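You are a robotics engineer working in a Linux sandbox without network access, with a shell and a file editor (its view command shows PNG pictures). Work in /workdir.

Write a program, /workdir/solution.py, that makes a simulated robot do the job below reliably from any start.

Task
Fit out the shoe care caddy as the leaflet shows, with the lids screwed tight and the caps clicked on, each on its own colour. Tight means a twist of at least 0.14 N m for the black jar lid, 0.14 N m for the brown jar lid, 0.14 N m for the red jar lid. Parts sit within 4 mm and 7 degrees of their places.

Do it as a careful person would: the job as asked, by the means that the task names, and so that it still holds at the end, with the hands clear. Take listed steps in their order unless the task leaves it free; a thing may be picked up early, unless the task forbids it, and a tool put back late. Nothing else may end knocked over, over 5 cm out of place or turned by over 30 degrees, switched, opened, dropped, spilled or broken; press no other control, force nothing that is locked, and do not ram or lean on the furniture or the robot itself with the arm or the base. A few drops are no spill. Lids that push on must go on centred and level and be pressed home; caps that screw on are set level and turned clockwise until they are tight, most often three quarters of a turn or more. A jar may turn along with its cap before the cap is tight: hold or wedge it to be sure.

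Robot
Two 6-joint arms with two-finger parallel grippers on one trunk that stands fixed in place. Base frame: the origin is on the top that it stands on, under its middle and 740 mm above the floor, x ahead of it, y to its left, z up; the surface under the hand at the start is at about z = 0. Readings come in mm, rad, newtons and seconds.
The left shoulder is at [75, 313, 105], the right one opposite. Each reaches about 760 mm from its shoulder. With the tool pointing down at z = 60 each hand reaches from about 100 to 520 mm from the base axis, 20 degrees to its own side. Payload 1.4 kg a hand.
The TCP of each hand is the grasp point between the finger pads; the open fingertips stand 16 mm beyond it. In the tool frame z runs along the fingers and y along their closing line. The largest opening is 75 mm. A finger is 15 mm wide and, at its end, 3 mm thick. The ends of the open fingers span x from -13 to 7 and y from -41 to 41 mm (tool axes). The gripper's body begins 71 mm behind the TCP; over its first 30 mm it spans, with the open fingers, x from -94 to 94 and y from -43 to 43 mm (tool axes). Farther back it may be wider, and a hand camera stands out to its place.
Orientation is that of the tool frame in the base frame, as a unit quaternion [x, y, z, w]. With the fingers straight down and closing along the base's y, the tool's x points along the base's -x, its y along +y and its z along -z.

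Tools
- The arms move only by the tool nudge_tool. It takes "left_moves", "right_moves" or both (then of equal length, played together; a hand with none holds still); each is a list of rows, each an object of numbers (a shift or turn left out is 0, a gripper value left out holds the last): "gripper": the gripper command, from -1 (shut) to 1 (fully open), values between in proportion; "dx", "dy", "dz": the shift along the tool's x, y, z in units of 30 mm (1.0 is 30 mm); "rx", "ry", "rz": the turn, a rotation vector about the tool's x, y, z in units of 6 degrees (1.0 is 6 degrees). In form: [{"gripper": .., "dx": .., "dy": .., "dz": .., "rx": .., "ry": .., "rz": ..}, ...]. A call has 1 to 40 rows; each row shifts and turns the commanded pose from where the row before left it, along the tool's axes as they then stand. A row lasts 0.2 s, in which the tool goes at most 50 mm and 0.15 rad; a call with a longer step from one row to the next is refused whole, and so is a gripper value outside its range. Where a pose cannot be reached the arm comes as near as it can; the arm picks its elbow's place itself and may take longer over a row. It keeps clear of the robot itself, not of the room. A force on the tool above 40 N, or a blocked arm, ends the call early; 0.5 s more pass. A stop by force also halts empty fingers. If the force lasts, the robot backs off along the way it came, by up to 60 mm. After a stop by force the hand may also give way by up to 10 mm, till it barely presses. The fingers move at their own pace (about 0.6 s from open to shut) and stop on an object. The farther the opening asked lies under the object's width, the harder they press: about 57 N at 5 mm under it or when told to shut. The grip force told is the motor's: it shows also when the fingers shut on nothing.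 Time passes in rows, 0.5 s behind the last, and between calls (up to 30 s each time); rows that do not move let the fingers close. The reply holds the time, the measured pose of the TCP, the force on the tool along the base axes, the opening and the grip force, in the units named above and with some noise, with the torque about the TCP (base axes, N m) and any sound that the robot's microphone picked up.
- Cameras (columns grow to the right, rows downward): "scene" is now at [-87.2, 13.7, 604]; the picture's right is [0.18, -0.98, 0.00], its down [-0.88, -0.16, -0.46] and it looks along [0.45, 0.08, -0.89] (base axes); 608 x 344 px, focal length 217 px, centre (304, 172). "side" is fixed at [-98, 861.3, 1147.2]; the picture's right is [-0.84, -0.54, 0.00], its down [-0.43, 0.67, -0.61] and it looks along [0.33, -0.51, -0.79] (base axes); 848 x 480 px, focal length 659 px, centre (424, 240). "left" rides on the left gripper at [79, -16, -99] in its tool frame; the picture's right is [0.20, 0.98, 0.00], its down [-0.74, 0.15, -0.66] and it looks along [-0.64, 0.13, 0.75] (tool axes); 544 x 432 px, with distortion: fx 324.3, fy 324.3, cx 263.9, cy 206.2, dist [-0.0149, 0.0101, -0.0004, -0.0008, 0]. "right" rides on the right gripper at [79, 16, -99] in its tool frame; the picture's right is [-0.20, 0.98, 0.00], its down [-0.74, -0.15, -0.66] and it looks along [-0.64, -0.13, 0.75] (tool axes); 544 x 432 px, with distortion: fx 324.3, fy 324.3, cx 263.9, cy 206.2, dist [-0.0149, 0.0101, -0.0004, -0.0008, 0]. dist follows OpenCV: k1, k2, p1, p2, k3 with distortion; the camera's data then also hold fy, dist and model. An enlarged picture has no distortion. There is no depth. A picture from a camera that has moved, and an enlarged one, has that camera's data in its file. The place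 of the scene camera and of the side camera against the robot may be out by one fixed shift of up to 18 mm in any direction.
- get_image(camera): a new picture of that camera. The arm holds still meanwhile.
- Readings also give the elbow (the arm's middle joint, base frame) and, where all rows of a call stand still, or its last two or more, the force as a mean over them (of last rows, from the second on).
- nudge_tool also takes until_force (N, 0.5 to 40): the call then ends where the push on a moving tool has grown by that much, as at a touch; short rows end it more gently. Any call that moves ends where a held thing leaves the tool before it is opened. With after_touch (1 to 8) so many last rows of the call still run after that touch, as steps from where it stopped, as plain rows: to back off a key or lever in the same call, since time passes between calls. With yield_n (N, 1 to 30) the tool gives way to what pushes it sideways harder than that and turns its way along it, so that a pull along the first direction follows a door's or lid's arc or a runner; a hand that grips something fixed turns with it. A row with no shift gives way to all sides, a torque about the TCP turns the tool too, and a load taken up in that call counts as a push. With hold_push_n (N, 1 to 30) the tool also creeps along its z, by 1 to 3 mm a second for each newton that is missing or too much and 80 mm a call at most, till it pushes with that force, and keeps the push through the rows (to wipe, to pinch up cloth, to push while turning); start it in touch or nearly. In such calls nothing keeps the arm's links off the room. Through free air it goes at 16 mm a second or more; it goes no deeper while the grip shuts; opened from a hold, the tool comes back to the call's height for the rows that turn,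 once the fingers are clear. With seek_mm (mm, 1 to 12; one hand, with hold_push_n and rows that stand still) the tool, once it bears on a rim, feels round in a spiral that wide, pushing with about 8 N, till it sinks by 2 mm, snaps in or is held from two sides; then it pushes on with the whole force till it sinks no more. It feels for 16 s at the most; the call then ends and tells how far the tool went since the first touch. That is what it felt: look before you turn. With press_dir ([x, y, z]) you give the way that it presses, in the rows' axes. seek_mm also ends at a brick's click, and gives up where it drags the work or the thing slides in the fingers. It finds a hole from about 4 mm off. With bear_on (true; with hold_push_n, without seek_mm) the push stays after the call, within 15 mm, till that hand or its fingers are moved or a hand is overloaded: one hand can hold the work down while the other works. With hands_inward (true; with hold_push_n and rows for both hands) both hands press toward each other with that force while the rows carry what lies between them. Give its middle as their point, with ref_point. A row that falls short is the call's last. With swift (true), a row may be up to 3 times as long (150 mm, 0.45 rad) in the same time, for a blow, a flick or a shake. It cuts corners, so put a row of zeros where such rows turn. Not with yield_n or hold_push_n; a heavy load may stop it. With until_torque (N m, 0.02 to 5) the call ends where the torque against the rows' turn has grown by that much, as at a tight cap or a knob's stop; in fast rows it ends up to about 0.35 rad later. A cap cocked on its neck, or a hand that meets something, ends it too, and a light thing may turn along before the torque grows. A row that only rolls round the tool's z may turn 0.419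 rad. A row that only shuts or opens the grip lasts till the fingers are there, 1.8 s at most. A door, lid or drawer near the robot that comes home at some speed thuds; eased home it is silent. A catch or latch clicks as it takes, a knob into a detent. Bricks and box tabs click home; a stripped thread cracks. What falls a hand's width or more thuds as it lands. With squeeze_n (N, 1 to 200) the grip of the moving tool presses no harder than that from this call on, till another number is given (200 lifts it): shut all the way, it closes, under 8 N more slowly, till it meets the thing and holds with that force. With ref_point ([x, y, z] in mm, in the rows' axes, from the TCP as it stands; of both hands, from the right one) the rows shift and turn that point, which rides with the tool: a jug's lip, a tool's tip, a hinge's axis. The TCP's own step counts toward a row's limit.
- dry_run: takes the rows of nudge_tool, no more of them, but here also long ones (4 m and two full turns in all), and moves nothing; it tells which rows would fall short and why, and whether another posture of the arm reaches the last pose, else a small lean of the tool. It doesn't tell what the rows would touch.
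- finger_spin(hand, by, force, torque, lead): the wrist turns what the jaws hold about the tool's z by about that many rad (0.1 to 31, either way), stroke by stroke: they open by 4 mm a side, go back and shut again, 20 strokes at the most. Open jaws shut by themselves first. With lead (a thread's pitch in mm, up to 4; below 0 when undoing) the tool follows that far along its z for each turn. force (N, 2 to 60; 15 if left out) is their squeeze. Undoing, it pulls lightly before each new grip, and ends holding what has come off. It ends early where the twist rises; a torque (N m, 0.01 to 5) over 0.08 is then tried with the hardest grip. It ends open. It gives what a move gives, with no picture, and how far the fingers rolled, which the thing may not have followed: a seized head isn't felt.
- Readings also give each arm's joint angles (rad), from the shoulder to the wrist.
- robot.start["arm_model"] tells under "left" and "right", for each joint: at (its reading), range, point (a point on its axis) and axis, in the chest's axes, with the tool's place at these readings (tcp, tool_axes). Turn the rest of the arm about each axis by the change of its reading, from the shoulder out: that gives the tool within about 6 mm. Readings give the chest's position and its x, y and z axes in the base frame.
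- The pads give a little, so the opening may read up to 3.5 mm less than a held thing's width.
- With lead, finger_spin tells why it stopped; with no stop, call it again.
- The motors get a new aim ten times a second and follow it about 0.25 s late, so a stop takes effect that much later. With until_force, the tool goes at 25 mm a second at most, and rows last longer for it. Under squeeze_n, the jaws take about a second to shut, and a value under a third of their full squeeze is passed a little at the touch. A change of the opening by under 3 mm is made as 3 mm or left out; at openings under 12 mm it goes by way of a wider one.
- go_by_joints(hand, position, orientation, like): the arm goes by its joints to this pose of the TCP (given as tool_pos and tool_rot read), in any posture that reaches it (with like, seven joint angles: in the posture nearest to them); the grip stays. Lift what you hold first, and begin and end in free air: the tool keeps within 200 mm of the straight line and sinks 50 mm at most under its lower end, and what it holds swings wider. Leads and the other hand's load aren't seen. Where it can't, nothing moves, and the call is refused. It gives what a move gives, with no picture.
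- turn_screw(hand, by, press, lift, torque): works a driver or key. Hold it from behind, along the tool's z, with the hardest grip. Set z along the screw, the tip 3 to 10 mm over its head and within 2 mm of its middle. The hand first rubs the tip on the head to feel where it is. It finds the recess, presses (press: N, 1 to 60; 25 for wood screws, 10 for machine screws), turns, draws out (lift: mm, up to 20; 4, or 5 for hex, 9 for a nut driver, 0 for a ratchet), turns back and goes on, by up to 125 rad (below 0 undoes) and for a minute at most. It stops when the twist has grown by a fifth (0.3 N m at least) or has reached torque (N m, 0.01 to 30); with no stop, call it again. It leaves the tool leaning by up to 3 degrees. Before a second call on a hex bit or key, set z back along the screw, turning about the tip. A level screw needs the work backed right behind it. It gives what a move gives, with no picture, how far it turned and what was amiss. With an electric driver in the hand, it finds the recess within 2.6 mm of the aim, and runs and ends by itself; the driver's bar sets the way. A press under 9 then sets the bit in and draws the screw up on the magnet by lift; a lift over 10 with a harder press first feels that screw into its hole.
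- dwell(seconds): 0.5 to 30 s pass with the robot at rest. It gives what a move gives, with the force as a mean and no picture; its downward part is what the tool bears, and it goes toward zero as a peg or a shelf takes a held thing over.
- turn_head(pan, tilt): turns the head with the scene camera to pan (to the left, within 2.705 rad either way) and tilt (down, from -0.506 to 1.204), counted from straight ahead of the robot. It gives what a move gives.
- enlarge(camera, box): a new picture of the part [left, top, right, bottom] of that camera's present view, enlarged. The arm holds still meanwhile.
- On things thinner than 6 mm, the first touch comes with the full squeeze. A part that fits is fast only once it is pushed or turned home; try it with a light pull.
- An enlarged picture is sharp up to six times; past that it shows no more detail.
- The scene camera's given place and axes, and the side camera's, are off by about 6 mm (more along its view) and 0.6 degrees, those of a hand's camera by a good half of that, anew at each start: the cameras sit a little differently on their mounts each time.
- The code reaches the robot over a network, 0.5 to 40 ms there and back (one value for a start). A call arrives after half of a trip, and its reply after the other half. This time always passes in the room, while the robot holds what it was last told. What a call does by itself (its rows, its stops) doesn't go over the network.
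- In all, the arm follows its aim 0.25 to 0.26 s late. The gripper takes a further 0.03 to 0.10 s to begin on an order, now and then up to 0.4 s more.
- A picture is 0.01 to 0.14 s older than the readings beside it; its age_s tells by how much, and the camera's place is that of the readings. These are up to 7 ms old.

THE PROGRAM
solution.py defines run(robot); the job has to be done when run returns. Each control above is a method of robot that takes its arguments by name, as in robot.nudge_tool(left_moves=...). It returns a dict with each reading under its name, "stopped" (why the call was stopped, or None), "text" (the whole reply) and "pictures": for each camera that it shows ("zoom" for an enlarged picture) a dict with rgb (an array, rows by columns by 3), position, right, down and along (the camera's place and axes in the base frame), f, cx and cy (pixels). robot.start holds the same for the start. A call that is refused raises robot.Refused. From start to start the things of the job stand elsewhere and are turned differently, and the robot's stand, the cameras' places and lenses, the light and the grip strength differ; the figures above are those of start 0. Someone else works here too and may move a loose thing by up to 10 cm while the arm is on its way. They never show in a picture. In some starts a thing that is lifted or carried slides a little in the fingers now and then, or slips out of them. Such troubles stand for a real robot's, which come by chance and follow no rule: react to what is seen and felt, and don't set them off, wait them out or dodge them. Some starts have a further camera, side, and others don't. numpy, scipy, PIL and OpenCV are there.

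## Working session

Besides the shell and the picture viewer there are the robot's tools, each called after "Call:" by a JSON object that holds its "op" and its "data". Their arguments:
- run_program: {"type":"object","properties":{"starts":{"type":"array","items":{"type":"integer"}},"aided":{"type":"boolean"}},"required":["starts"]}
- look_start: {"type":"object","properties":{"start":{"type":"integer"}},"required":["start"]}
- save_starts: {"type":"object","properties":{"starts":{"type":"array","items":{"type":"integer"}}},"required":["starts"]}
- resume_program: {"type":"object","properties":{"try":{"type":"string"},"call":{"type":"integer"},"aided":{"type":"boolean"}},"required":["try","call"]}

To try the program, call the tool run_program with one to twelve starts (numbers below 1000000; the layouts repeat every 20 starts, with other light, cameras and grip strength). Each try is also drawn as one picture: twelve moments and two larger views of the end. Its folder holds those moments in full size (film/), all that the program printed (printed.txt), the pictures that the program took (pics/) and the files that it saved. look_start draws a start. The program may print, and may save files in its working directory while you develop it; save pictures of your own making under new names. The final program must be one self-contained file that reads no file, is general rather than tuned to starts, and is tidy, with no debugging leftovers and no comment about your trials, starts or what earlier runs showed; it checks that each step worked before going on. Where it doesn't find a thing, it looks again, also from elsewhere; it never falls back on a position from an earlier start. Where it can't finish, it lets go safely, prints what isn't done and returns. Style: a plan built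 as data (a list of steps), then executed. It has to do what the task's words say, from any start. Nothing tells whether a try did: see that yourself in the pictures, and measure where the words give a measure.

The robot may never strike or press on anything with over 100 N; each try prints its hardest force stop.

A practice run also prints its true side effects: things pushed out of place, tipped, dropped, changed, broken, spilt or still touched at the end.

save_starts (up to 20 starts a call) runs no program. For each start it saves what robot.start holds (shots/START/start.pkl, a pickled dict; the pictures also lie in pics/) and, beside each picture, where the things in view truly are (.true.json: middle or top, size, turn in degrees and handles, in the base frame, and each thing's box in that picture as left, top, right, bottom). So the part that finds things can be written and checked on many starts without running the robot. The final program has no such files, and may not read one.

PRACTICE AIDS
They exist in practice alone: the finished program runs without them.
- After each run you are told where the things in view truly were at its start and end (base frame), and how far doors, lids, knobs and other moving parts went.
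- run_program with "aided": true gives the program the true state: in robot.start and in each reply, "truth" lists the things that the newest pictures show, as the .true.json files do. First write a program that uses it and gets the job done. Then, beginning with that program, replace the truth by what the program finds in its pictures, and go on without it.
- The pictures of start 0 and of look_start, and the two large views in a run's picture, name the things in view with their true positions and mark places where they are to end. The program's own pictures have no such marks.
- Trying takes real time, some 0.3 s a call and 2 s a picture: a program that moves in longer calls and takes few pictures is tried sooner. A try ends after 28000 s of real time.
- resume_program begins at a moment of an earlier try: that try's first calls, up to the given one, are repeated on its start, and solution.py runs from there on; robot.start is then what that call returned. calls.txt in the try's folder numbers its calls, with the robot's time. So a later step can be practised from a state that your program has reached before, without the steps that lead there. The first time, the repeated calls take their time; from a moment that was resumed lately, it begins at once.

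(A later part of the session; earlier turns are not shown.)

Call:
{"op": "run_program", "data": {"starts": [1,4,9,15,16,17,5,7,8,10], "aided": true}}

```text
start 1: the program ran to its end; ended at 1753 s after 1006 calls; force stops 0; side effects: none; picture: runs/039_start1/film.png
truly, at the start (base frame, mm): shoe care caddy middle [251.0, 55.0, 25.0], turned 170.0 degrees; slotted divider middle [387.0, 333.0, 29.0], turned -90.0 degrees; slotted divider middle [332.0, 333.0, 29.0], turned -90.0 degrees; handle panel middle [442.0, 333.0, 66.0], turned -90.0 degrees; black dauber middle [265.0, 368.0, 64.0], turned -90.0 degrees; brown dauber middle [265.0, 298.0, 64.0], turned -90.0 degrees; red dauber middle [265.0, 438.0, 64.0], turned -90.0 degrees; shoe horn middle [265.0, 233.0, 64.0], turned -90.0 degrees; black polish jar middle [342.0, -215.0, 31.0], turned -93.0 degrees; brown polish jar middle [338.0, -298.0, 31.0], turned -93.0 degrees; red polish jar middle [333.0, -381.0, 31.0], turned -93.0 degrees; white cleaner bottle middle [397.0, -324.0, 55.0], turned -115.0 degrees; blue gloss bottle middle [430.0, -414.0, 55.0], turned 160.0 degrees; black jar lid middle [230.0, -298.0, 16.0], turned -135.0 degrees; brown jar lid middle [250.0, -376.0, 16.0], turned -93.0 degrees; red jar lid middle [259.0, -211.0, 16.0], turned -93.0 degrees
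truly, at the end (base frame, mm): shoe care caddy middle [253.0, 56.0, 25.0], turned 170.0 degrees; slotted divider middle [300.0, 48.0, 29.0], turned 80.0 degrees; slotted divider middle [207.0, 64.0, 29.0], turned 80.0 degrees; handle panel middle [254.0, 55.0, 66.0], turned 170.0 degrees; black dauber middle [265.0, 368.0, 64.0], turned -90.0 degrees; brown dauber middle [265.0, 298.0, 64.0], turned -90.0 degrees; red dauber middle [265.0, 438.0, 64.0], turned -90.0 degrees; shoe horn middle [265.0, 233.0, 64.0], turned -90.0 degrees; black polish jar middle [355.0, 84.0, 31.0], turned -148.0 degrees; brown polish jar middle [261.0, 101.0, 31.0], turned -93.0 degrees; red polish jar middle [168.0, 117.0, 31.0], turned -147.0 degrees; white cleaner bottle middle [320.0, -6.0, 55.0], turned -16.0 degrees; blue gloss bottle middle [133.0, 28.0, 55.0], turned 1.0 degrees; black jar lid middle [355.0, 84.0, 50.0], turned 22.0 degrees; brown jar lid middle [261.0, 101.0, 50.0], turned -132.0 degrees; red jar lid middle [168.0, 117.0, 50.0], turned 176.0 degrees
white bottle: the blue cap is not where it was
blue bottle: the blue bottle is not where it was
blue bottle: the blue bottle is not where it was
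blue cap: the blue cap is not where it was
blue cap: the blue cap is not to be seen
blue cap: the blue cap is not to be seen
blue cap: the blue cap is not to be seen
blue cap: the blue cap is not to be seen
blue cap: the blue cap is not to be seen
blue cap: the blue cap is not to be seen
the blue cap could not be fitted
Not done: blue cap, black dauber, brown dauber, red dauber, shoe horn

start 4: the program ran to its end; ended at 1280 s after 658 calls; force stops 0; side effects: none; picture: runs/039_start4/film.png
truly, at the start (base frame, mm): shoe care caddy middle [281.0, 137.0, 25.0], turned 176.0 degrees; slotted divider middle [387.0, 433.0, 29.0], turned -90.0 degrees; slotted divider middle [332.0, 433.0, 29.0], turned -90.0 degrees; handle panel middle [442.0, 433.0, 66.0], turned -90.0 degrees; black dauber middle [265.0, 468.0, 64.0], turned -90.0 degrees; brown dauber middle [265.0, 398.0, 64.0], turned -90.0 degrees; red dauber middle [265.0, 538.0, 64.0], turned -90.0 degrees; shoe horn middle [265.0, 333.0, 64.0], turned -90.0 degrees; black polish jar middle [358.0, -122.0, 31.0], turned -123.0 degrees; brown polish jar middle [347.0, -195.0, 31.0], turned -90.0 degrees; red polish jar middle [347.0, -278.0, 31.0], turned -90.0 degrees; white cleaner bottle middle [432.0, -225.0, 55.0], turned -90.0 degrees; blue gloss bottle middle [521.0, -307.0, 15.0], turned 89.0 degrees; black jar lid middle [264.0, -195.0, 16.0], turned -90.0 degrees; brown jar lid middle [244.0, -273.0, 16.0], turned 11.0 degrees; red jar lid middle [229.0, -114.0, 16.0], turned 71.0 degrees
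truly, at the end (base frame, mm): shoe care caddy middle [281.0, 136.0, 25.0], turned 176.0 degrees; slotted divider middle [328.0, 132.0, 29.0], turned -94.0 degrees; slotted divider middle [234.0, 139.0, 29.0], turned 86.0 degrees; handle panel middle [282.0, 136.0, 66.0], turned 176.0 degrees; black dauber middle [265.0, 468.0, 64.0], turned -90.0 degrees; brown dauber middle [265.0, 398.0, 64.0], turned -90.0 degrees; red dauber middle [265.0, 538.0, 64.0], turned -90.0 degrees; shoe horn middle [265.0, 333.0, 64.0], turned -90.0 degrees; black polish jar middle [378.0, 173.0, 31.0], turned 88.0 degrees; brown polish jar middle [283.0, 180.0, 31.0], turned 122.0 degrees; red polish jar middle [189.0, 188.0, 31.0], turned -83.0 degrees; white cleaner bottle middle [354.0, 81.0, 55.0], turned -20.0 degrees; blue gloss bottle middle [521.0, -307.0, 15.0], turned 89.0 degrees; black jar lid middle [378.0, 173.0, 50.0], turned -169.0 degrees; brown jar lid middle [283.0, 180.0, 50.0], turned 136.0 degrees; red jar lid middle [189.0, 188.0, 50.0], turned -102.0 degrees
blue bottle: the blue bottle is not between the fingers
blue bottle: the blue bottle is not between the fingers
blue bottle: the blue bottle is not where it was
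blue bottle: the blue bottle is not between the fingers
blue bottle: the blue bottle is not between the fingers
blue bottle: the blue bottle is not where it was
blue bottle: the blue bottle is not between the fingers
the blue bottle could not be fitted
Not done: blue bottle, white cap, blue cap, black dauber, brown dauber, red dauber, shoe horn

start 9: the program ran to its end; ended at 1298 s after 705 calls; force stops 0; side effects: none; picture: runs/039_start9/film.png
truly, at the start (base frame, mm): shoe care caddy middle [330.0, 59.0, 25.0], turned -177.0 degrees; slotted divider middle [386.0, 441.0, 29.0], turned -89.0 degrees; slotted divider middle [331.0, 440.0, 29.0], turned -89.0 degrees; handle panel middle [441.0, 443.0, 66.0], turned -89.0 degrees; black dauber middle [263.0, 473.0, 64.0], turned -89.0 degrees; brown dauber middle [265.0, 403.0, 64.0], turned -89.0 degrees; red dauber middle [262.0, 543.0, 64.0], turned -89.0 degrees; shoe horn middle [267.0, 338.0, 64.0], turned -89.0 degrees; black polish jar middle [340.0, -115.0, 31.0], turned -89.0 degrees; brown polish jar middle [341.0, -198.0, 31.0], turned -89.0 degrees; red polish jar middle [357.0, -287.0, 31.0], turned -44.0 degrees; white cleaner bottle middle [516.0, -228.0, 15.0], turned 92.0 degrees; blue gloss bottle middle [427.0, -287.0, 55.0], turned -89.0 degrees; black jar lid middle [258.0, -200.0, 16.0], turned -89.0 degrees; brown jar lid middle [259.0, -283.0, 16.0], turned -89.0 degrees; red jar lid middle [242.0, -122.0, 16.0], turned 7.0 degrees
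truly, at the end (base frame, mm): shoe care caddy middle [334.0, 60.0, 25.0], turned -177.0 degrees; slotted divider middle [381.0, 63.0, 29.0], turned 93.0 degrees; slotted divider middle [287.0, 57.0, 29.0], turned 93.0 degrees; handle panel middle [334.0, 60.0, 66.0], turned -177.0 degrees; black dauber middle [453.0, 18.0, 64.0], turned -129.0 degrees; brown dauber middle [358.0, 13.0, 64.0], turned -139.0 degrees; red dauber middle [263.0, 7.0, 64.0], turned 162.0 degrees; shoe horn middle [316.0, 10.0, 64.0], turned -175.0 degrees; black polish jar middle [427.0, 110.0, 31.0], turned 74.0 degrees; brown polish jar middle [332.0, 104.0, 31.0], turned 158.0 degrees; red polish jar middle [236.0, 100.0, 31.0], turned -100.0 degrees; white cleaner bottle middle [413.0, 16.0, 55.0], turned 124.0 degrees; blue gloss bottle middle [223.0, 5.0, 55.0], turned -59.0 degrees; black jar lid middle [427.0, 110.0, 50.0], turned 24.0 degrees; brown jar lid middle [332.0, 104.0, 50.0], turned 117.0 degrees; red jar lid middle [236.0, 100.0, 50.0], turned 152.0 degrees
The caddy is fitted out.

start 15: the program ran to its end; ended at 1855 s after 938 calls; force stops 0; side effects: none; picture: runs/039_start15/film.png
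truly, at the start (base frame, mm): shoe care caddy middle [253.0, 68.0, 25.0], turned 177.0 degrees; slotted divider middle [390.0, 340.0, 29.0], turned -88.0 degrees; slotted divider middle [335.0, 338.0, 29.0], turned -88.0 degrees; handle panel middle [445.0, 342.0, 66.0], turned -88.0 degrees; black dauber middle [267.0, 371.0, 64.0], turned -88.0 degrees; brown dauber middle [269.0, 301.0, 64.0], turned -88.0 degrees; red dauber middle [265.0, 441.0, 64.0], turned -88.0 degrees; shoe horn middle [272.0, 236.0, 64.0], turned -88.0 degrees; black polish jar middle [336.0, -197.0, 31.0], turned -87.0 degrees; brown polish jar middle [359.0, -291.0, 31.0], turned -61.0 degrees; red polish jar middle [345.0, -363.0, 31.0], turned -87.0 degrees; white cleaner bottle middle [427.0, -305.0, 55.0], turned -87.0 degrees; blue gloss bottle middle [443.0, -358.0, 55.0], turned 122.0 degrees; black jar lid middle [217.0, -291.0, 15.0], turned -163.0 degrees; brown jar lid middle [272.0, -392.0, 16.0], turned -4.0 degrees; red jar lid middle [233.0, -197.0, 16.0], turned -151.0 degrees
truly, at the end (base frame, mm): shoe care caddy middle [253.0, 67.0, 25.0], turned 176.0 degrees; slotted divider middle [301.0, 64.0, 29.0], turned 86.0 degrees; slotted divider middle [206.0, 70.0, 29.0], turned 86.0 degrees; handle panel middle [254.0, 67.0, 66.0], turned 176.0 degrees; black dauber middle [367.0, 11.0, 64.0], turned -178.0 degrees; brown dauber middle [272.0, 17.0, 64.0], turned -178.0 degrees; red dauber middle [327.0, 181.0, 45.0], turned 159.0 degrees; shoe horn middle [272.0, 236.0, 64.0], turned -88.0 degrees; black polish jar middle [350.0, 105.0, 31.0], turned 55.0 degrees; brown polish jar middle [255.0, 112.0, 31.0], turned -63.0 degrees; red polish jar middle [161.0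, 118.0, 31.0], turned -112.0 degrees; white cleaner bottle middle [326.0, 13.0, 55.0], turned 53.0 degrees; blue gloss bottle middle [136.0, 25.0, 55.0], turned -97.0 degrees; black jar lid middle [350.0, 105.0, 50.0], turned -52.0 degrees; brown jar lid middle [255.0, 112.0, 50.0], turned -28.0 degrees; red jar lid middle [161.0, 118.0, 50.0], turned 113.0 degrees
red dauber: the red dauber slipped out of the fingers
red dauber: the red dauber is not to be seen
red dauber: the red dauber is not where it was
red dauber: the red dauber is not to be seen
red dauber: the red dauber is not to be seen
red dauber: the red dauber can't be reached
red dauber: the red dauber can't be reached
the red dauber could not be fitted
Not done: red dauber, shoe horn

start 16: the program ran to its end; ended at 1396 s after 789 calls; force stops 0; side effects: none; picture: runs/039_start16/film.png
truly, at the start (base frame, mm): shoe care caddy middle [268.0, 111.0, 25.0], turned -91.0 degrees; slotted divider middle [377.0, 432.0, 29.0], turned -91.0 degrees; slotted divider middle [322.0, 433.0, 29.0], turned -91.0 degrees; handle panel middle [432.0, 432.0, 66.0], turned -91.0 degrees; black dauber middle [255.0, 469.0, 64.0], turned -91.0 degrees; brown dauber middle [254.0, 399.0, 64.0], turned -91.0 degrees; red dauber middle [256.0, 539.0, 64.0], turned -91.0 degrees; shoe horn middle [253.0, 334.0, 64.0], turned -91.0 degrees; black polish jar middle [347.0, -112.0, 31.0], turned -90.0 degrees; brown polish jar middle [347.0, -195.0, 31.0], turned -90.0 degrees; red polish jar middle [347.0, -278.0, 31.0], turned -90.0 degrees; white cleaner bottle middle [432.0, -225.0, 55.0], turned -90.0 degrees; blue gloss bottle middle [421.0, -311.0, 55.0], turned 66.0 degrees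; black jar lid middle [273.0, -196.0, 16.0], turned -115.0 degrees; brown jar lid middle [234.0, -292.0, 16.0], turned 134.0 degrees; red jar lid middle [245.0, -95.0, 16.0], turned 49.0 degrees
truly, at the end (base frame, mm): shoe care caddy middle [270.0, 112.0, 25.0], turned -91.0 degrees; slotted divider middle [271.0, 159.0, 29.0], turned -1.0 degrees; slotted divider middle [268.0, 65.0, 29.0], turned 179.0 degrees; handle panel middle [269.0, 111.0, 66.0], turned 89.0 degrees; black dauber middle [321.0, 228.0, 64.0], turned 149.0 degrees; brown dauber middle [319.0, 133.0, 64.0], turned -171.0 degrees; red dauber middle [317.0, 39.0, 64.0], turned 119.0 degrees; shoe horn middle [318.0, 91.0, 64.0], turned 90.0 degrees; black polish jar middle [227.0, 208.0, 31.0], turned -178.0 degrees; brown polish jar middle [225.0, 113.0, 31.0], turned -9.0 degrees; red polish jar middle [222.0, 18.0, 31.0], turned 17.0 degrees; white cleaner bottle middle [320.0, 187.0, 55.0], turned 0.0 degrees; blue gloss bottle middle [316.0, -3.0, 55.0], turned 75.0 degrees; black jar lid middle [227.0, 208.0, 50.0], turned 95.0 degrees; brown jar lid middle [225.0, 113.0, 50.0], turned 64.0 degrees; red jar lid middle [222.0, 18.0, 50.0], turned 176.0 degrees
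black lid: the brown lid is not where it was
The caddy is fitted out.

start 17: the program ran to its end; ended at 1311 s after 753 calls; force stops 0; side effects: none; picture: runs/039_start17/film.png
truly, at the start (base frame, mm): shoe care caddy middle [306.0, 92.0, 25.0], turned 166.0 degrees; slotted divider middle [403.0, 421.0, 29.0], turned -96.0 degrees; slotted divider middle [349.0, 427.0, 29.0], turned -96.0 degrees; handle panel middle [458.0, 415.0, 66.0], turned -96.0 degrees; black dauber middle [286.0, 469.0, 64.0], turned -96.0 degrees; brown dauber middle [278.0, 400.0, 64.0], turned -96.0 degrees; red dauber middle [294.0, 539.0, 64.0], turned -96.0 degrees; shoe horn middle [271.0, 335.0, 64.0], turned -96.0 degrees; black polish jar middle [347.0, -112.0, 31.0], turned -90.0 degrees; brown polish jar middle [347.0, -195.0, 31.0], turned -90.0 degrees; red polish jar middle [347.0, -278.0, 31.0], turned -90.0 degrees; white cleaner bottle middle [514.0, -216.0, 15.0], turned 90.0 degrees; blue gloss bottle middle [406.0, -281.0, 55.0], turned 33.0 degrees; black jar lid middle [267.0, -228.0, 16.0], turned -38.0 degrees; brown jar lid middle [240.0, -310.0, 13.0], turned 97.0 degrees; red jar lid middle [264.0, -112.0, 16.0], turned -90.0 degrees
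truly, at the end (base frame, mm): shoe care caddy middle [306.0, 92.0, 25.0], turned 165.0 degrees; slotted divider middle [352.0, 80.0, 29.0], turned -105.0 degrees; slotted divider middle [260.0, 104.0, 29.0], turned 75.0 degrees; handle panel middle [305.0, 92.0, 66.0], turned 165.0 degrees; black dauber middle [407.0, 15.0, 64.0], turned -126.0 degrees; brown dauber middle [315.0, 39.0, 64.0], turned -146.0 degrees; red dauber middle [222.0, 63.0, 64.0], turned -136.0 degrees; shoe horn middle [274.0, 50.0, 64.0], turned 167.0 degrees; black polish jar middle [410.0, 112.0, 31.0], turned 13.0 degrees; brown polish jar middle [318.0, 135.0, 31.0], turned 134.0 degrees; red polish jar middle [225.0, 160.0, 31.0], turned -154.0 degrees; white cleaner bottle middle [367.0, 26.0, 55.0], turned 62.0 degrees; blue gloss bottle middle [184.0, 74.0, 55.0], turned 143.0 degrees; black jar lid middle [410.0, 112.0, 50.0], turned 115.0 degrees; brown jar lid middle [318.0, 135.0, 50.0], turned 79.0 degrees; red jar lid middle [225.0, 160.0, 50.0], turned -4.0 degrees
black lid: the black lid is not where it was
The caddy is fitted out.

start 5: the program ran to its end; ended at 796 s after 444 calls; force stops 0; side effects: none; picture: runs/039_start5/film.png
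truly, at the start (base frame, mm): shoe care caddy middle [225.0, 103.0, 25.0], turned -82.0 degrees; slotted divider middle [337.0, 433.0, 29.0], turned -90.0 degrees; slotted divider middle [282.0, 433.0, 29.0], turned -90.0 degrees; handle panel middle [392.0, 433.0, 66.0], turned -90.0 degrees; black dauber middle [215.0, 468.0, 64.0], turned -90.0 degrees; brown dauber middle [215.0, 398.0, 64.0], turned -90.0 degrees; red dauber middle [215.0, 538.0, 64.0], turned -90.0 degrees; shoe horn middle [215.0, 333.0, 64.0], turned -90.0 degrees; black polish jar middle [297.0, -112.0, 31.0], turned -90.0 degrees; brown polish jar middle [339.0, -227.0, 31.0], turned 176.0 degrees; red polish jar middle [292.0, -308.0, 31.0], turned -177.0 degrees; white cleaner bottle middle [400.0, -216.0, 55.0], turned -128.0 degrees; blue gloss bottle middle [381.0, -313.0, 55.0], turned 130.0 degrees; black jar lid middle [175.0, -184.0, 15.0], turned -83.0 degrees; brown jar lid middle [214.0, -278.0, 16.0], turned -90.0 degrees; red jar lid middle [214.0, -112.0, 16.0], turned -90.0 degrees
truly, at the end (base frame, mm): shoe care caddy middle [227.0, 103.0, 25.0], turned -82.0 degrees; slotted divider middle [220.0, 150.0, 29.0], turned -172.0 degrees; slotted divider middle [233.0, 56.0, 29.0], turned -172.0 degrees; handle panel middle [227.0, 103.0, 66.0], turned 98.0 degrees; black dauber middle [215.0, 468.0, 64.0], turned -90.0 degrees; brown dauber middle [215.0, 398.0, 64.0], turned -90.0 degrees; red dauber middle [215.0, 538.0, 64.0], turned -90.0 degrees; shoe horn middle [215.0, 333.0, 64.0], turned -90.0 degrees; black polish jar middle [170.0, 191.0, 31.0], turned -139.0 degrees; brown polish jar middle [183.0, 97.0, 31.0], turned -14.0 degrees; red polish jar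 middle [194.0, 3.0, 31.0], turned -57.0 degrees; white cleaner bottle middle [400.0, -216.0, 55.0], turned -128.0 degrees; blue gloss bottle middle [381.0, -313.0, 55.0], turned 130.0 degrees; black jar lid middle [170.0, 191.0, 50.0], turned -122.0 degrees; brown jar lid middle [214.0, -278.0, 16.0], turned -90.0 degrees; red jar lid middle [214.0, -112.0, 16.0], turned -90.0 degrees
black lid: the right arm fell short of its aim
black lid: row 1 steps farther than a row can; nothing moved
black lid: the right arm fell short of its aim
black lid: there is no free way for the right arm
black lid: row 1 steps farther than a row can; nothing moved
black lid: the black lid is not where it was
black lid: the black lid is not where it was
the black lid could not be fitted
Not done: black lid, brown lid, red lid, white bottle, blue bottle, white cap, blue cap, black dauber, brown dauber, red dauber, shoe horn

start 7: the program ran to its end; ended at 1393 s after 811 calls; force stops 0; side effects: none; picture: runs/039_start7/film.png
truly, at the start (base frame, mm): shoe care caddy middle [272.0, 1.0, 25.0], turned -152.0 degrees; slotted divider middle [394.0, 341.0, 29.0], turned -88.0 degrees; slotted divider middle [339.0, 340.0, 29.0], turned -88.0 degrees; handle panel middle [449.0, 343.0, 66.0], turned -88.0 degrees; black dauber middle [270.0, 372.0, 64.0], turned -88.0 degrees; brown dauber middle [273.0, 302.0, 64.0], turned -88.0 degrees; red dauber middle [268.0, 442.0, 64.0], turned -88.0 degrees; shoe horn middle [275.0, 237.0, 64.0], turned -88.0 degrees; black polish jar middle [376.0, -213.0, 31.0], turned 11.0 degrees; brown polish jar middle [346.0, -303.0, 31.0], turned -90.0 degrees; red polish jar middle [327.0, -399.0, 31.0], turned -110.0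 degrees; white cleaner bottle middle [431.0, -333.0, 55.0], turned -90.0 degrees; blue gloss bottle middle [460.0, -406.0, 55.0], turned 26.0 degrees; black jar lid middle [219.0, -310.0, 14.0], turned 21.0 degrees; brown jar lid middle [239.0, -401.0, 16.0], turned -114.0 degrees; red jar lid middle [263.0, -220.0, 16.0], turned -90.0 degrees
truly, at the end (base frame, mm): shoe care caddy middle [272.0, -1.0, 25.0], turned -152.0 degrees; slotted divider middle [314.0, 21.0, 29.0], turned 118.0 degrees; slotted divider middle [231.0, -23.0, 29.0], turned 118.0 degrees; handle panel middle [272.0, -1.0, 66.0], turned 28.0 degrees; black dauber middle [398.0, 11.0, 64.0], turned 162.0 degrees; brown dauber middle [314.0, -34.0, 64.0], turned -138.0 degrees; red dauber middle [230.0, -77.0, 64.0], turned 102.0 degrees; shoe horn middle [278.0, -55.0, 64.0], turned -152.0 degrees; black polish jar middle [334.0, 84.0, 31.0], turned 38.0 degrees; brown polish jar middle [252.0, 39.0, 31.0], turned -35.0 degrees; red polish jar middle [166.0, -6.0, 31.0], turned 96.0 degrees; white cleaner bottle middle [361.0, -9.0, 55.0], turned -30.0 degrees; blue gloss bottle middle [194.0, -97.0, 55.0], turned 105.0 degrees; black jar lid middle [334.0, 84.0, 50.0], turned -53.0 degrees; brown jar lid middle [252.0, 39.0, 50.0], turned -79.0 degrees; red jar lid middle [166.0, -6.0, 50.0], turned -63.0 degrees
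red lid: the red lid sits askew
The caddy is fitted out.

start 8: the program ran to its end; ended at 1237 s after 718 calls; force stops 0; side effects: none; picture: runs/039_start8/film.png
truly, at the start (base frame, mm): shoe care caddy middle [295.0, 131.0, 25.0], turned 0.0 degrees; slotted divider middle [387.0, 433.0, 29.0], turned -90.0 degrees; slotted divider middle [332.0, 433.0, 29.0], turned -90.0 degrees; handle panel middle [442.0, 433.0, 66.0], turned -90.0 degrees; black dauber middle [265.0, 468.0, 64.0], turned -90.0 degrees; brown dauber middle [265.0, 398.0, 64.0], turned -90.0 degrees; red dauber middle [265.0, 538.0, 64.0], turned -90.0 degrees; shoe horn middle [265.0, 333.0, 64.0], turned -90.0 degrees; black polish jar middle [331.0, -113.0, 31.0], turned -91.0 degrees; brown polish jar middle [335.0, -210.0, 31.0], turned 16.0 degrees; red polish jar middle [325.0, -293.0, 31.0], turned 109.0 degrees; white cleaner bottle middle [433.0, -219.0, 55.0], turned -35.0 degrees; blue gloss bottle middle [412.0, -287.0, 55.0], turned -91.0 degrees; black jar lid middle [246.0, -194.0, 16.0], turned -91.0 degrees; brown jar lid middle [231.0, -292.0, 16.0], turned -177.0 degrees; red jar lid middle [248.0, -111.0, 16.0], turned -91.0 degrees
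truly, at the end (base frame, mm): shoe care caddy middle [294.0, 133.0, 25.0], turned -1.0 degrees; slotted divider middle [247.0, 134.0, 29.0], turned 89.0 degrees; slotted divider middle [342.0, 132.0, 29.0], turned 89.0 degrees; handle panel middle [295.0, 133.0, 66.0], turned 179.0 degrees; black dauber middle [178.0, 184.0, 64.0], turned -160.0 degrees; brown dauber middle [273.0, 182.0, 64.0], turned -140.0 degrees; red dauber middle [369.0, 181.0, 64.0], turned -160.0 degrees; shoe horn middle [316.0, 181.0, 64.0], turned 179.0 degrees; black polish jar middle [199.0, 90.0, 31.0], turned 173.0 degrees; brown polish jar middle [294.0, 89.0, 31.0], turned -21.0 degrees; red polish jar middle [389.0, 87.0, 31.0], turned -39.0 degrees; white cleaner bottle middle [219.0, 183.0, 55.0], turned 25.0 degrees; blue gloss bottle middle [410.0, 180.0, 55.0], turned 9.0 degrees; black jar lid middle [199.0, 90.0, 50.0], turned -7.0 degrees; brown jar lid middle [294.0, 89.0, 50.0], turned 167.0 degrees; red jar lid middle [389.0, 87.0, 50.0], turned -29.0 degrees
The caddy is fitted out.

start 10: the program ran to its end; ended at 497 s after 248 calls; force stops 0; side effects: none; picture: runs/039_start10/film.png
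truly, at the start (base frame, mm): shoe care caddy middle [265.0, 105.0, 25.0], turned 14.0 degrees; slotted divider middle [338.0, 434.0, 29.0], turned -92.0 degrees; slotted divider middle [283.0, 436.0, 29.0], turned -92.0 degrees; handle panel middle [393.0, 431.0, 66.0], turned -92.0 degrees; black dauber middle [217.0, 474.0, 64.0], turned -92.0 degrees; brown dauber middle [214.0, 404.0, 64.0], turned -92.0 degrees; red dauber middle [220.0, 544.0, 64.0], turned -92.0 degrees; shoe horn middle [212.0, 339.0, 64.0], turned -92.0 degrees; black polish jar middle [331.0, -116.0, 31.0], turned 126.0 degrees; brown polish jar middle [292.0, -191.0, 31.0], turned -91.0 degrees; red polish jar middle [291.0, -274.0, 31.0], turned -91.0 degrees; white cleaner bottle middle [409.0, -206.0, 55.0], turned 118.0 degrees; blue gloss bottle middle [351.0, -212.0, 55.0], turned -1.0 degrees; black jar lid middle [183.0, -171.0, 16.0], turned -18.0 degrees; brown jar lid middle [177.0, -293.0, 14.0], turned -8.0 degrees; red jar lid middle [180.0, -85.0, 14.0], turned 90.0 degrees
truly, at the end (base frame, mm): shoe care caddy middle [265.0, 105.0, 25.0], turned 14.0 degrees; slotted divider middle [220.0, 92.0, 29.0], turned 104.0 degrees; slotted divider middle [312.0, 116.0, 29.0], turned 104.0 degrees; handle panel middle [355.0, 436.0, 25.0], turned -118.0 degrees; black dauber middle [217.0, 474.0, 64.0], turned -92.0 degrees; brown dauber middle [214.0, 404.0, 64.0], turned -92.0 degrees; red dauber middle [220.0, 544.0, 64.0], turned -92.0 degrees; shoe horn middle [212.0, 339.0, 64.0], turned -92.0 degrees; black polish jar middle [331.0, -116.0, 31.0], turned 126.0 degrees; brown polish jar middle [292.0, -191.0, 31.0], turned -91.0 degrees; red polish jar middle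 [291.0, -274.0, 31.0], turned -91.0 degrees; white cleaner bottle middle [409.0, -206.0, 55.0], turned 118.0 degrees; blue gloss bottle middle [351.0, -212.0, 55.0], turned -1.0 degrees; black jar lid middle [183.0, -171.0, 16.0], turned -18.0 degrees; brown jar lid middle [177.0, -293.0, 14.0], turned -8.0 degrees; red jar lid middle [180.0, -85.0, 14.0], turned 90.0 degrees
handle panel: the handle panel slipped out of the fingers
handle panel: the handle panel can't be reached
handle panel: the handle panel can't be reached
handle panel: the handle panel can't be reached
handle panel: the handle panel is not where it was
handle panel: the handle panel can't be reached
handle panel: the handle panel can't be reached
the handle panel could not be fitted
Not done: handle panel, black jar, brown jar, red jar, black lid, brown lid, red lid, white bottle, blue bottle, white cap, blue cap, black dauber, brown dauber, red dauber, shoe horn
```

```bash
cd /workdir/dev; W=200 ./lg 039_start10 "^leg handle" | grep -v "^view" | head -30; echo; W=200 ./lg 039_start15 "^leg red dauber" | grep -v "^view" | head -18; for r in 038_start4 038_start19; do W=200 ./lg $r "^leg red jar" | grep -v "^view\|fit v" | head -10; done
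```

```text
leg handle panel left to caddy costs [np.float64(4.3)] hold [-4.62 0. 110.83] [0.34 0. -0.94]
#85 t=202.7 l n=28 g=18.0 tool=[386.35 417.11 162.39] F=[1.8 0.1 0.9] M=[-0.05 0. -0.02] w=18.2 ff=0.0 
 fit v41 rack: share 0.84 n 335 blur 2.1 d [-0.14 1.01 1.18] [-0.01 0.21 -0.18] chi 1.5
 fit v41 handle panel: share 0.87 n 142 blur 2.4 d [0.3 -0.05 -0.16] [-0.17 0.43 0.08] chi 1.0
#87 t=205.0 l n=8 tool=[385.4 434. 118.68] F=[-0.7 -0.4 1.] M=[0. -0.01 0.02] w=18.2 ff=0.0 
 fit v42 rack: share 0.80 n 303 blur 1.2 d [-0.17 -0.04 0.29] [-0.08 0.03 0.02] chi 0.6
 fit v42 handle panel: share 0.79 n 163 blur 1.2 d [-0.06 -0.2 -0.48] [-0.08 -0.08 0.04] chi 1.0
#89 t=206.2 l n=1 {'squeeze_n': 200} g=0.0 tool=[385.45 434.19 118.89] F=[-1.9 -1.5 0.2] M=[0.03 -0.01 -0.05] w=5.3 ff=55.3 
#90 t=207.9 l n=6 tool=[386.07 434.43 137.77] F=[0.2 -0.2 -0.4] M=[0. -0.01 0.03] w=5.3 ff=55.5 
 fit v43 handle panel: share 0.90 n 100 blur 2.2 d [0.07 0.09 -0.3] [-0.03 -0.16 -0.06] chi 0.6
#92 t=210.3 l n=17 tool=[387.41 322.43 198.96] F=[1.6 -0.4 0.] M=[-0.01 0.02 -0.02] w=0.0 ff=40.3 stopped in row 8 (left hand): the held thing left the tool; the commanded pose is now the measured one
TROUBLE handle panel the handle panel slipped out of the fingers
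=== checkpoint 92 trouble
#93 t=211.0 l n=1 tool=[387.42 321.95 198.86] F=[-0.8 1.2 -0.3] M=[-0.02 -0.02 0.] w=0.0 ff=40.3 
#94 t=215.6 l n=19 tool=[18.03 692.35 237.73] F=[-0.4 -0.1 0.5] M=[-0.05 0.01 0.02] w=0.0 ff=40.8 
#95 t=216.3 r n=1 tool=[34.05 -703.67 236.53] F=[0.2 0.8 -0.3] M=[0. 0. -0.05] w=75.0 ff=0.1 
 fit v45 caddy: share 0.90 n 1947 blur 0.2 d [-0.22 0.1 0.26] [0.01 -0. 0.02] chi 1.4
 fit v46 rack: share 0.69 n 698 blur 0.2 d [-0.26 0.25 -0.52] [-0. -0.08 0.] chi 1.6
 fit v46 rack: share 0.69 n 698 blur 7.7 d [-0.09 0.14 -0.33] [-0.01 -0.15 0.01] chi 1.4
 fit v47 mat: share 0.87 n 149 blur 0.3 d [-0.01 0.05 -0.11] [0.01 -0.02 0.01] chi 0.5
missing handle panel [355.0, 436.0, 25.0] y-118 t90
 fit v48 handle panel: share 0.22 n 277 blur 8.0 d [-6.54 0.18 -9.93] [-0.8 1.65 1.03] chi 2.5
 fit v48 handle panel: share 0.26 n 270 blur 7.5 d [-2.96 0.04 -8.46] [0. 16.48 -0.] chi 2.8
 spot handle panel 0.22 [559.85 374. 3.04] [-0. 1. -0.]
 fit v48 handle panel: share 0.27 n 278 blur 8.0 d [-0.55 0.05 -3.84] [1.42 0.81 1.87] chi 1.2
 fit v48 handle panel: share 0.27 n 256 blur 7.9 d [-4.87 0.29 -4.9] [2.16 16.26 2.54] chi 2.8
 spot handle panel 0.22 [551.32 368.15 8.2] [0.08 1. -0.04]
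 fit v48 handle panel: share 0.34 n 268 blur 6.3 d [-15.73 -0.03 10.7] [0.01 1.6 0.01] chi 3.9
 fit v48 handle panel: share 0.39 n 273 blur 6.1 d [2.95 0.07 4.62] [-0. 0.4 0.01] chi 1.2
 spot handle panel 0.33 [480.66 454.03 3.07] [0. 1. 0.]

leg red dauber left to caddy costs [np.float64(4.9)] hold [-3.36 0. 103.53] [0.17 0. -0.98]
#685 t=1194.5 l n=22 g=37.0 tool=[225.75 446.25 155.9] F=[0.4 0.4 0.8] M=[0. -0.01 -0.02] w=37.0 ff=0.1 
 fit v194 rack: share 0.63 n 267 blur 2.1 d [-0.26 -1.07 -0.23] [0.02 0.06 0.12] chi 1.2
 fit v194 rack: share 0.64 n 267 blur 11.6 d [-0.09 -1.15 -0.24] [0.05 0.15 0.11] chi 0.6
 fit v194 red dauber: share 0.45 n 112 blur 1.8 d [0.54 0.93 0.08] [-0.59 -0.15 0.04] chi 2.4
 fit v194 red dauber: share 0.62 n 112 blur 4.8 d [0.87 2.5 -0.08] [0.57 -0.68 0.01] chi 2.4
#687 t=1195.7 l n=1 tool=[225.68 446.5 152.63] F=[0.4 -0.5 -1.4] M=[0.02 0.01 0.01] w=37.0 ff=0.0 
#688 t=1197.9 l n=8 tool=[229.66 452.54 112.01] F=[-0.7 -0.5 0.2] M=[0.01 -0.01 0.03] w=37.0 ff=0.0 
 fit v195 rack: share 0.71 n 253 blur 1.4 d [1.73 -1.07 -0.91] [0.08 0.33 -0.24] chi 2.6
 fit v195 red dauber: share 0.49 n 116 blur 0.9 d [-0.1 0.03 0.22] [-0.06 -0.23 -0.01] chi 1.3
 fit v195 red dauber: share 0.50 n 115 blur 5.3 d [-1.13 0.5 -0.03] [0.08 0.04 -0.01] chi 0.9
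#690 t=1198.8 l n=1 tool=[229.9 452.33 111.06] F=[0.4 1.3 1.] M=[-0.01 0.02 -0.04] w=37.0 ff=0.2 
#691 t=1199.8 l n=1 {'squeeze_n': 200} g=0.0 tool=[230.35 452.38 111.] F=[-0.8 -0.5 0.3] M=[-0.02 -0.02 0.03] w=24.1 ff=53.2 
#692 t=1201.9 l n=8 tool=[230.23 452.71 144.69] F=[-1.6 -0.6 -1.2] M=[0.02 -0.03 0.03] w=24.1 ff=53.0 
 fit v196 red dauber: share 0.51 n 139 blur 2.0 d [-2.12 2.03 0.7] [0.96 0.97 0.01] chi 1.4
 fit v196 red dauber: share 0.74 n 130 blur 5.9 d [-27.02 12.16 8.41] [7.55 16.47 -0.01] chi 4.4
#694 t=1205.6 l n=25 tool=[283.14 179.31 234.62] F=[0.4 0.9 -0.8] M=[0. 0.01 0.02] w=0.0 ff=40.2 stopped in row 14 (left hand): the held thing left the tool; the commanded pose is now the measured one
TROUBLE red dauber the red dauber slipped out of the fingers
leg red jar right to caddy cost 7.9 hold [-4.62 0. 33.83] [0.34 0. -0.94]
#150 t=307.4 l n=34 tool=[20.92 684.78 235.94] F=[-0.3 -0.2 0.4] M=[0. -0.01 -0.06] w=56.9 ff=0.0 
#151 t=312.1 r n=20 g=62.0 tool=[321.26 -279.52 88.47] F=[0.6 0.5 0.6] M=[0.02 0.02 -0.02] w=61.9 ff=0.0 
#153 t=313.2 r n=1 tool=[319.73 -276.11 88.35] F=[0.4 0.1 1.2] M=[0.02 -0.01 0.] w=61.9 ff=0.0 
#154 t=315.6 r n=9 tool=[337.05 -276.22 43.62] F=[-0.5 0.3 0.6] M=[-0.02 -0.04 -0.02] w=61.9 ff=0.1 
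#156 t=316.5 r n=1 tool=[336.06 -276.53 42.35] F=[-0.3 0.6 -0.2] M=[0.02 0. 0.02] w=61.9 ff=0.0 
#157 t=317.9 r n=1 {'squeeze_n': 200.0} g=0.0 tool=[336.04 -277.02 42.45] F=[-0.1 0.4 -1.] M=[-0.03 0. 0.02] w=49.0 ff=49.6 
#158 t=319.2 r n=4 tool=[335.85 -277.17 55.85] F=[-0.8 0. -1.6] M=[0.01 0. -0.04] w=49.0 ff=50.1 
#160 t=321.9 r n=28 tool=[371.84 -174.79 136.8] F=[-2.3 -0.5 -1.4] M=[0.02 -0.04 0.] w=0.0 ff=38.5 stopped in row 8 (right hand): the held thing left the tool; the commanded pose is now the measured o
TROUBLE red jar the red jar slipped out of the fingers
leg red jar right to caddy cost 5.9 hold [-3.36 0. 34.53] [0.17 0. -0.98]
#173 t=357.5 l n=30 tool=[21.04 699.34 241.55] F=[-0.2 -1.4 -2.1] M=[0.01 0. 0.] w=57.4 ff=0.0 
#174 t=362.2 r n=20 g=62.0 tool=[358.2 -272.22 90.25] F=[-0.4 0.1 -0.5] M=[-0.01 0.02 -0.01] w=62.3 ff=0.0 
#176 t=363.3 r n=1 tool=[357.34 -272.09 88.25] F=[1.8 -0.3 0.3] M=[0. -0.01 0.] w=62.3 ff=0.0 
#177 t=365.4 r n=8 tool=[366.62 -272.88 42.77] F=[1.4 0.3 0.4] M=[0.03 0. 0.01] w=62.3 ff=0.0 
#179 t=367.0 r n=1 {'squeeze_n': 200.0} g=0.0 tool=[365.7 -274.53 42.25] F=[0.9 1.2 1.3] M=[0. -0.02 0.01] w=48.8 ff=58.7 
#180 t=368.4 r n=4 tool=[365.24 -275.05 53.82] F=[0.9 -0.4 -1.] M=[-0.02 0.04 0.03] w=48.8 ff=59.2 
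#182 t=370.7 r n=26 tool=[386.68 -167.89 112.6] F=[-2.5 -1.1 -0.6] M=[0.04 -0.02 0.02] w=0.0 ff=45.1 stopped in row 7 (right hand): the held thing left the tool; the commanded pose is now the measured
TROUBLE red jar the red jar slipped out of the fingers
=== checkpoint 182 trouble
```

View /workdir/runs/039_start10/film.png

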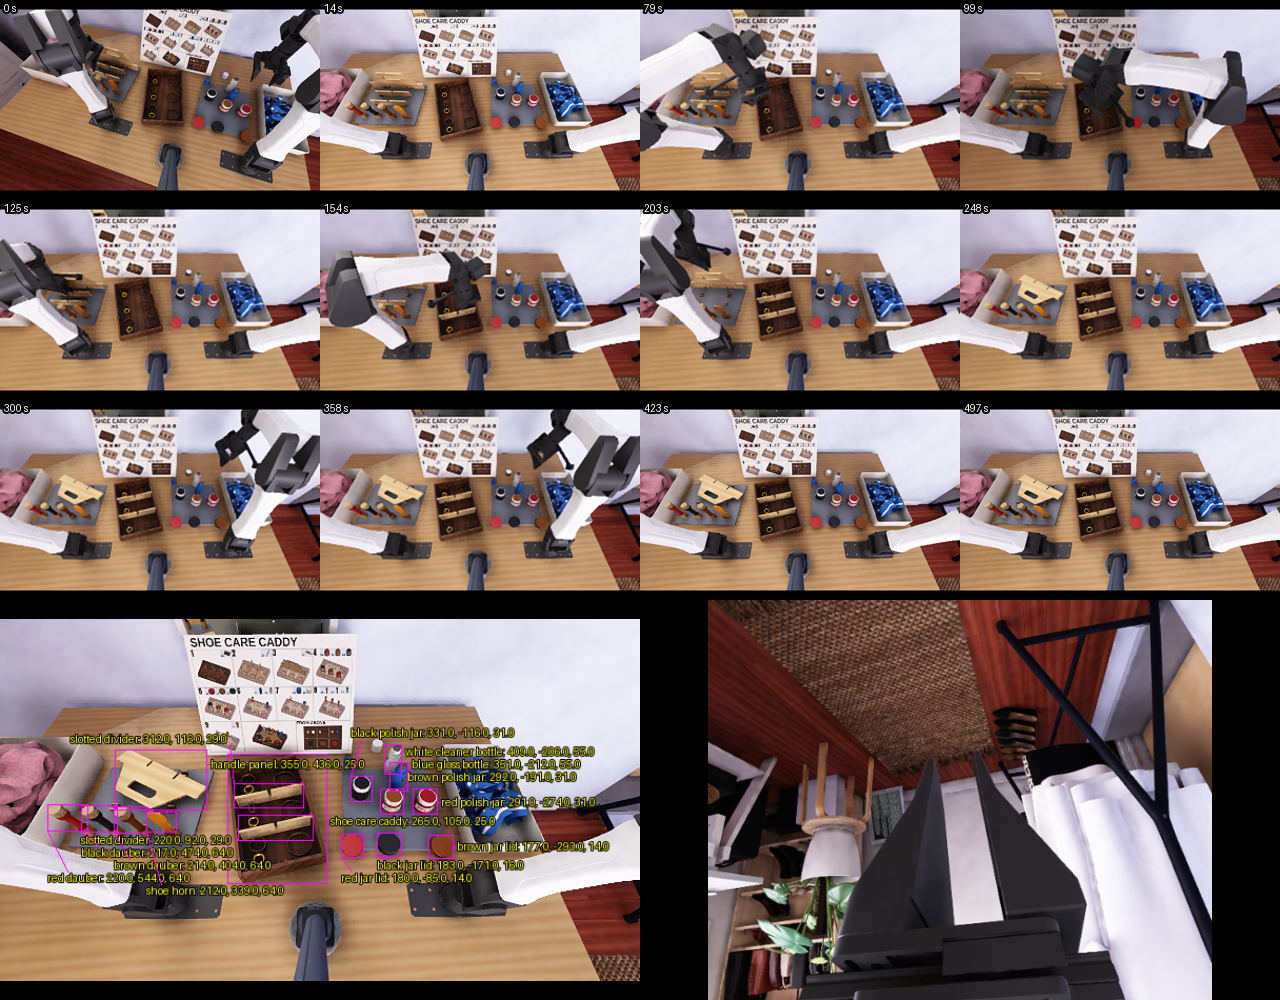

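```bash
cd /workdir/dev && python vv.py 039_start15 "[194,195,196,-197,-198,-199]" 3 1.0; W=160 ./lg 039_start15 "^TROUBLE red dauber the red dauber slipped" | grep -v "fit v" | head -50
```

```text
TROUBLE red dauber the red dauber slipped out of the fingers
=== checkpoint 694 trouble
#695 t=1206.3 l n=1 tool=[283.16 179.13 234.52] F=[0.5 0. -0.6] M=[0.01 0.02 0.] w=0.0 ff=40.7 
#696 t=1211.8 l n=24 tool=[2.39 669.08 230.22] F=[-0.3 1.3 1.1] M=[0.01 0.03 0.03] w=0.0 ff=40.2 
#697 t=1212.5 r n=1 tool=[56.9 -716.52 246.38] F=[0.1 2. -1.7] M=[-0.02 -0.01 0.03] w=37.0 ff=0.1 
view 197 #698 cam=[-91.58 0.87 627.82] f=256
view 198 #699 cam=[-91.58 0.87 627.82] f=600
view 199 #700 cam=[-91.59 0.86 627.82] f=600
view 200 #701 cam=[-91.58 0.71 627.87] f=600
missing red dauber [161.0, 118.0, 31.0] y-112 t0 [161.0, 118.0, 50.0] y113 t0
view 201 #702 cam=[-91.53 0.7 627.91] f=650
view 202 #703 cam=[-91.53 0.7 627.91] f=650
view 203 #704 cam=[-91.53 0.7 627.91] f=650
view 204 #705 cam=[-91.53 0.7 627.91] f=650
view 205 #706 cam=[-91.53 0.7 627.91] f=650
view 206 #707 cam=[-91.53 0.7 627.91] f=650
view 207 #708 cam=[-91.53 0.7 627.91] f=650
 spot red dauber 0.15 [295.36 148.22 10.52] [-0.01 -0.31 0.95]
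 spot red dauber 0.27 [296.89 183.74 10.58] [0.02 0.34 0.94]
 spot red dauber 0.34 [287.06 245.84 15.61] [0.05 1. 0.03]
 spot red dauber 0.36 [287.17 245.55 15.89] [-0.06 1. 0.02]
 spot red dauber 0.35 [286.35 245.39 16.56] [0. 1. 0.02]
 spot red dauber 0.19 [301.29 164.86 7.99] [0. -0. 1.]
 spot red dauber 0.15 [289.59 167.08 10.61] [-0.34 0.01 0.94]
 spot red dauber 0.33 [327.5 156.43 10.71] [0.34 0.05 0.94]
 spot red dauber 0.14 [298.72 148.08 9.93] [0.03 -0.32 0.95]
 spot red dauber 0.21 [300.59 189.5 10.56] [0.03 0.39 0.92]
 spot red dauber 0.05 [576.93 -212.55 0.04] [-0. 0. 1.]
 spot red dauber 0.05 [559.77 -203.28 2.11] [-0.34 -0.08 0.94]
 spot red dauber 0.10 [602.25 -198.47 1.31] [0.34 -0.1 0.93]
 spot red dauber 0.06 [579.72 -220.33 2.23] [-0.08 -0.34 0.94]
 spot red dauber 0.05 [582.23 -189.64 2.14] [-0.07 0.34 0.94]
 spot red dauber 0.04 [547.04 -212.95 -0.06] [0. 0. 1.]
 spot red dauber 0.05 [537.5 -212.19 2.6] [-0.34 0.02 0.94]
 spot red dauber 0.12 [573.89 -192.16 1.09] [0.34 -0.08 0.94]
 spot red dauber 0.04 [552.81 -231.04 2.6] [0.01 -0.34 0.94]
 spot red dauber 0.04 [553.6 -188.59 2.6] [0. 0.34 0.94]
 spot red dauber 0.30 [286.78 245.28 16.53] [0. 1. 0.01]
 spot red dauber 0.26 [278.81 255.15 15.28] [-0.06 1. 0.06]
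 spot red dauber 0.32 [287.17 245.69 15.6] [-0.05 1. 0.03]
 spot red dauber 0.18 [292.02 149.8 8.] [0. -0. 1.]
 spot red dauber 0.17 [289.19 167.87 10.72] [-0.35 0.04 0.94]
 spot red dauber 0.26 [327.52 155.61 10.72] [0.34 0.04 0.94]
 spot red dauber 0.14 [301.73 143.84 10.87] [0.07 -0.4 0.91]
 spot red dauber 0.27 [293.46 180.42 10.59] [0. 0.31 0.95]
 spot red dauber 0.14 [303.12 165.53 7.95] [0. 0. 1.]
 spot red dauber 0.18 [289.76 166.28 10.61] [-0.34 0. 0.94]
 spot red dauber 0.27 [327.89 154.32 10.55] [0.34 0.03 0.94]
 spot red dauber 0.15 [298.51 146.67 10.52] [0.03 -0.34 0.94]
 spot red dauber 0.22 [303.1 190.16 10.45] [0.06 0.4 0.92]
```

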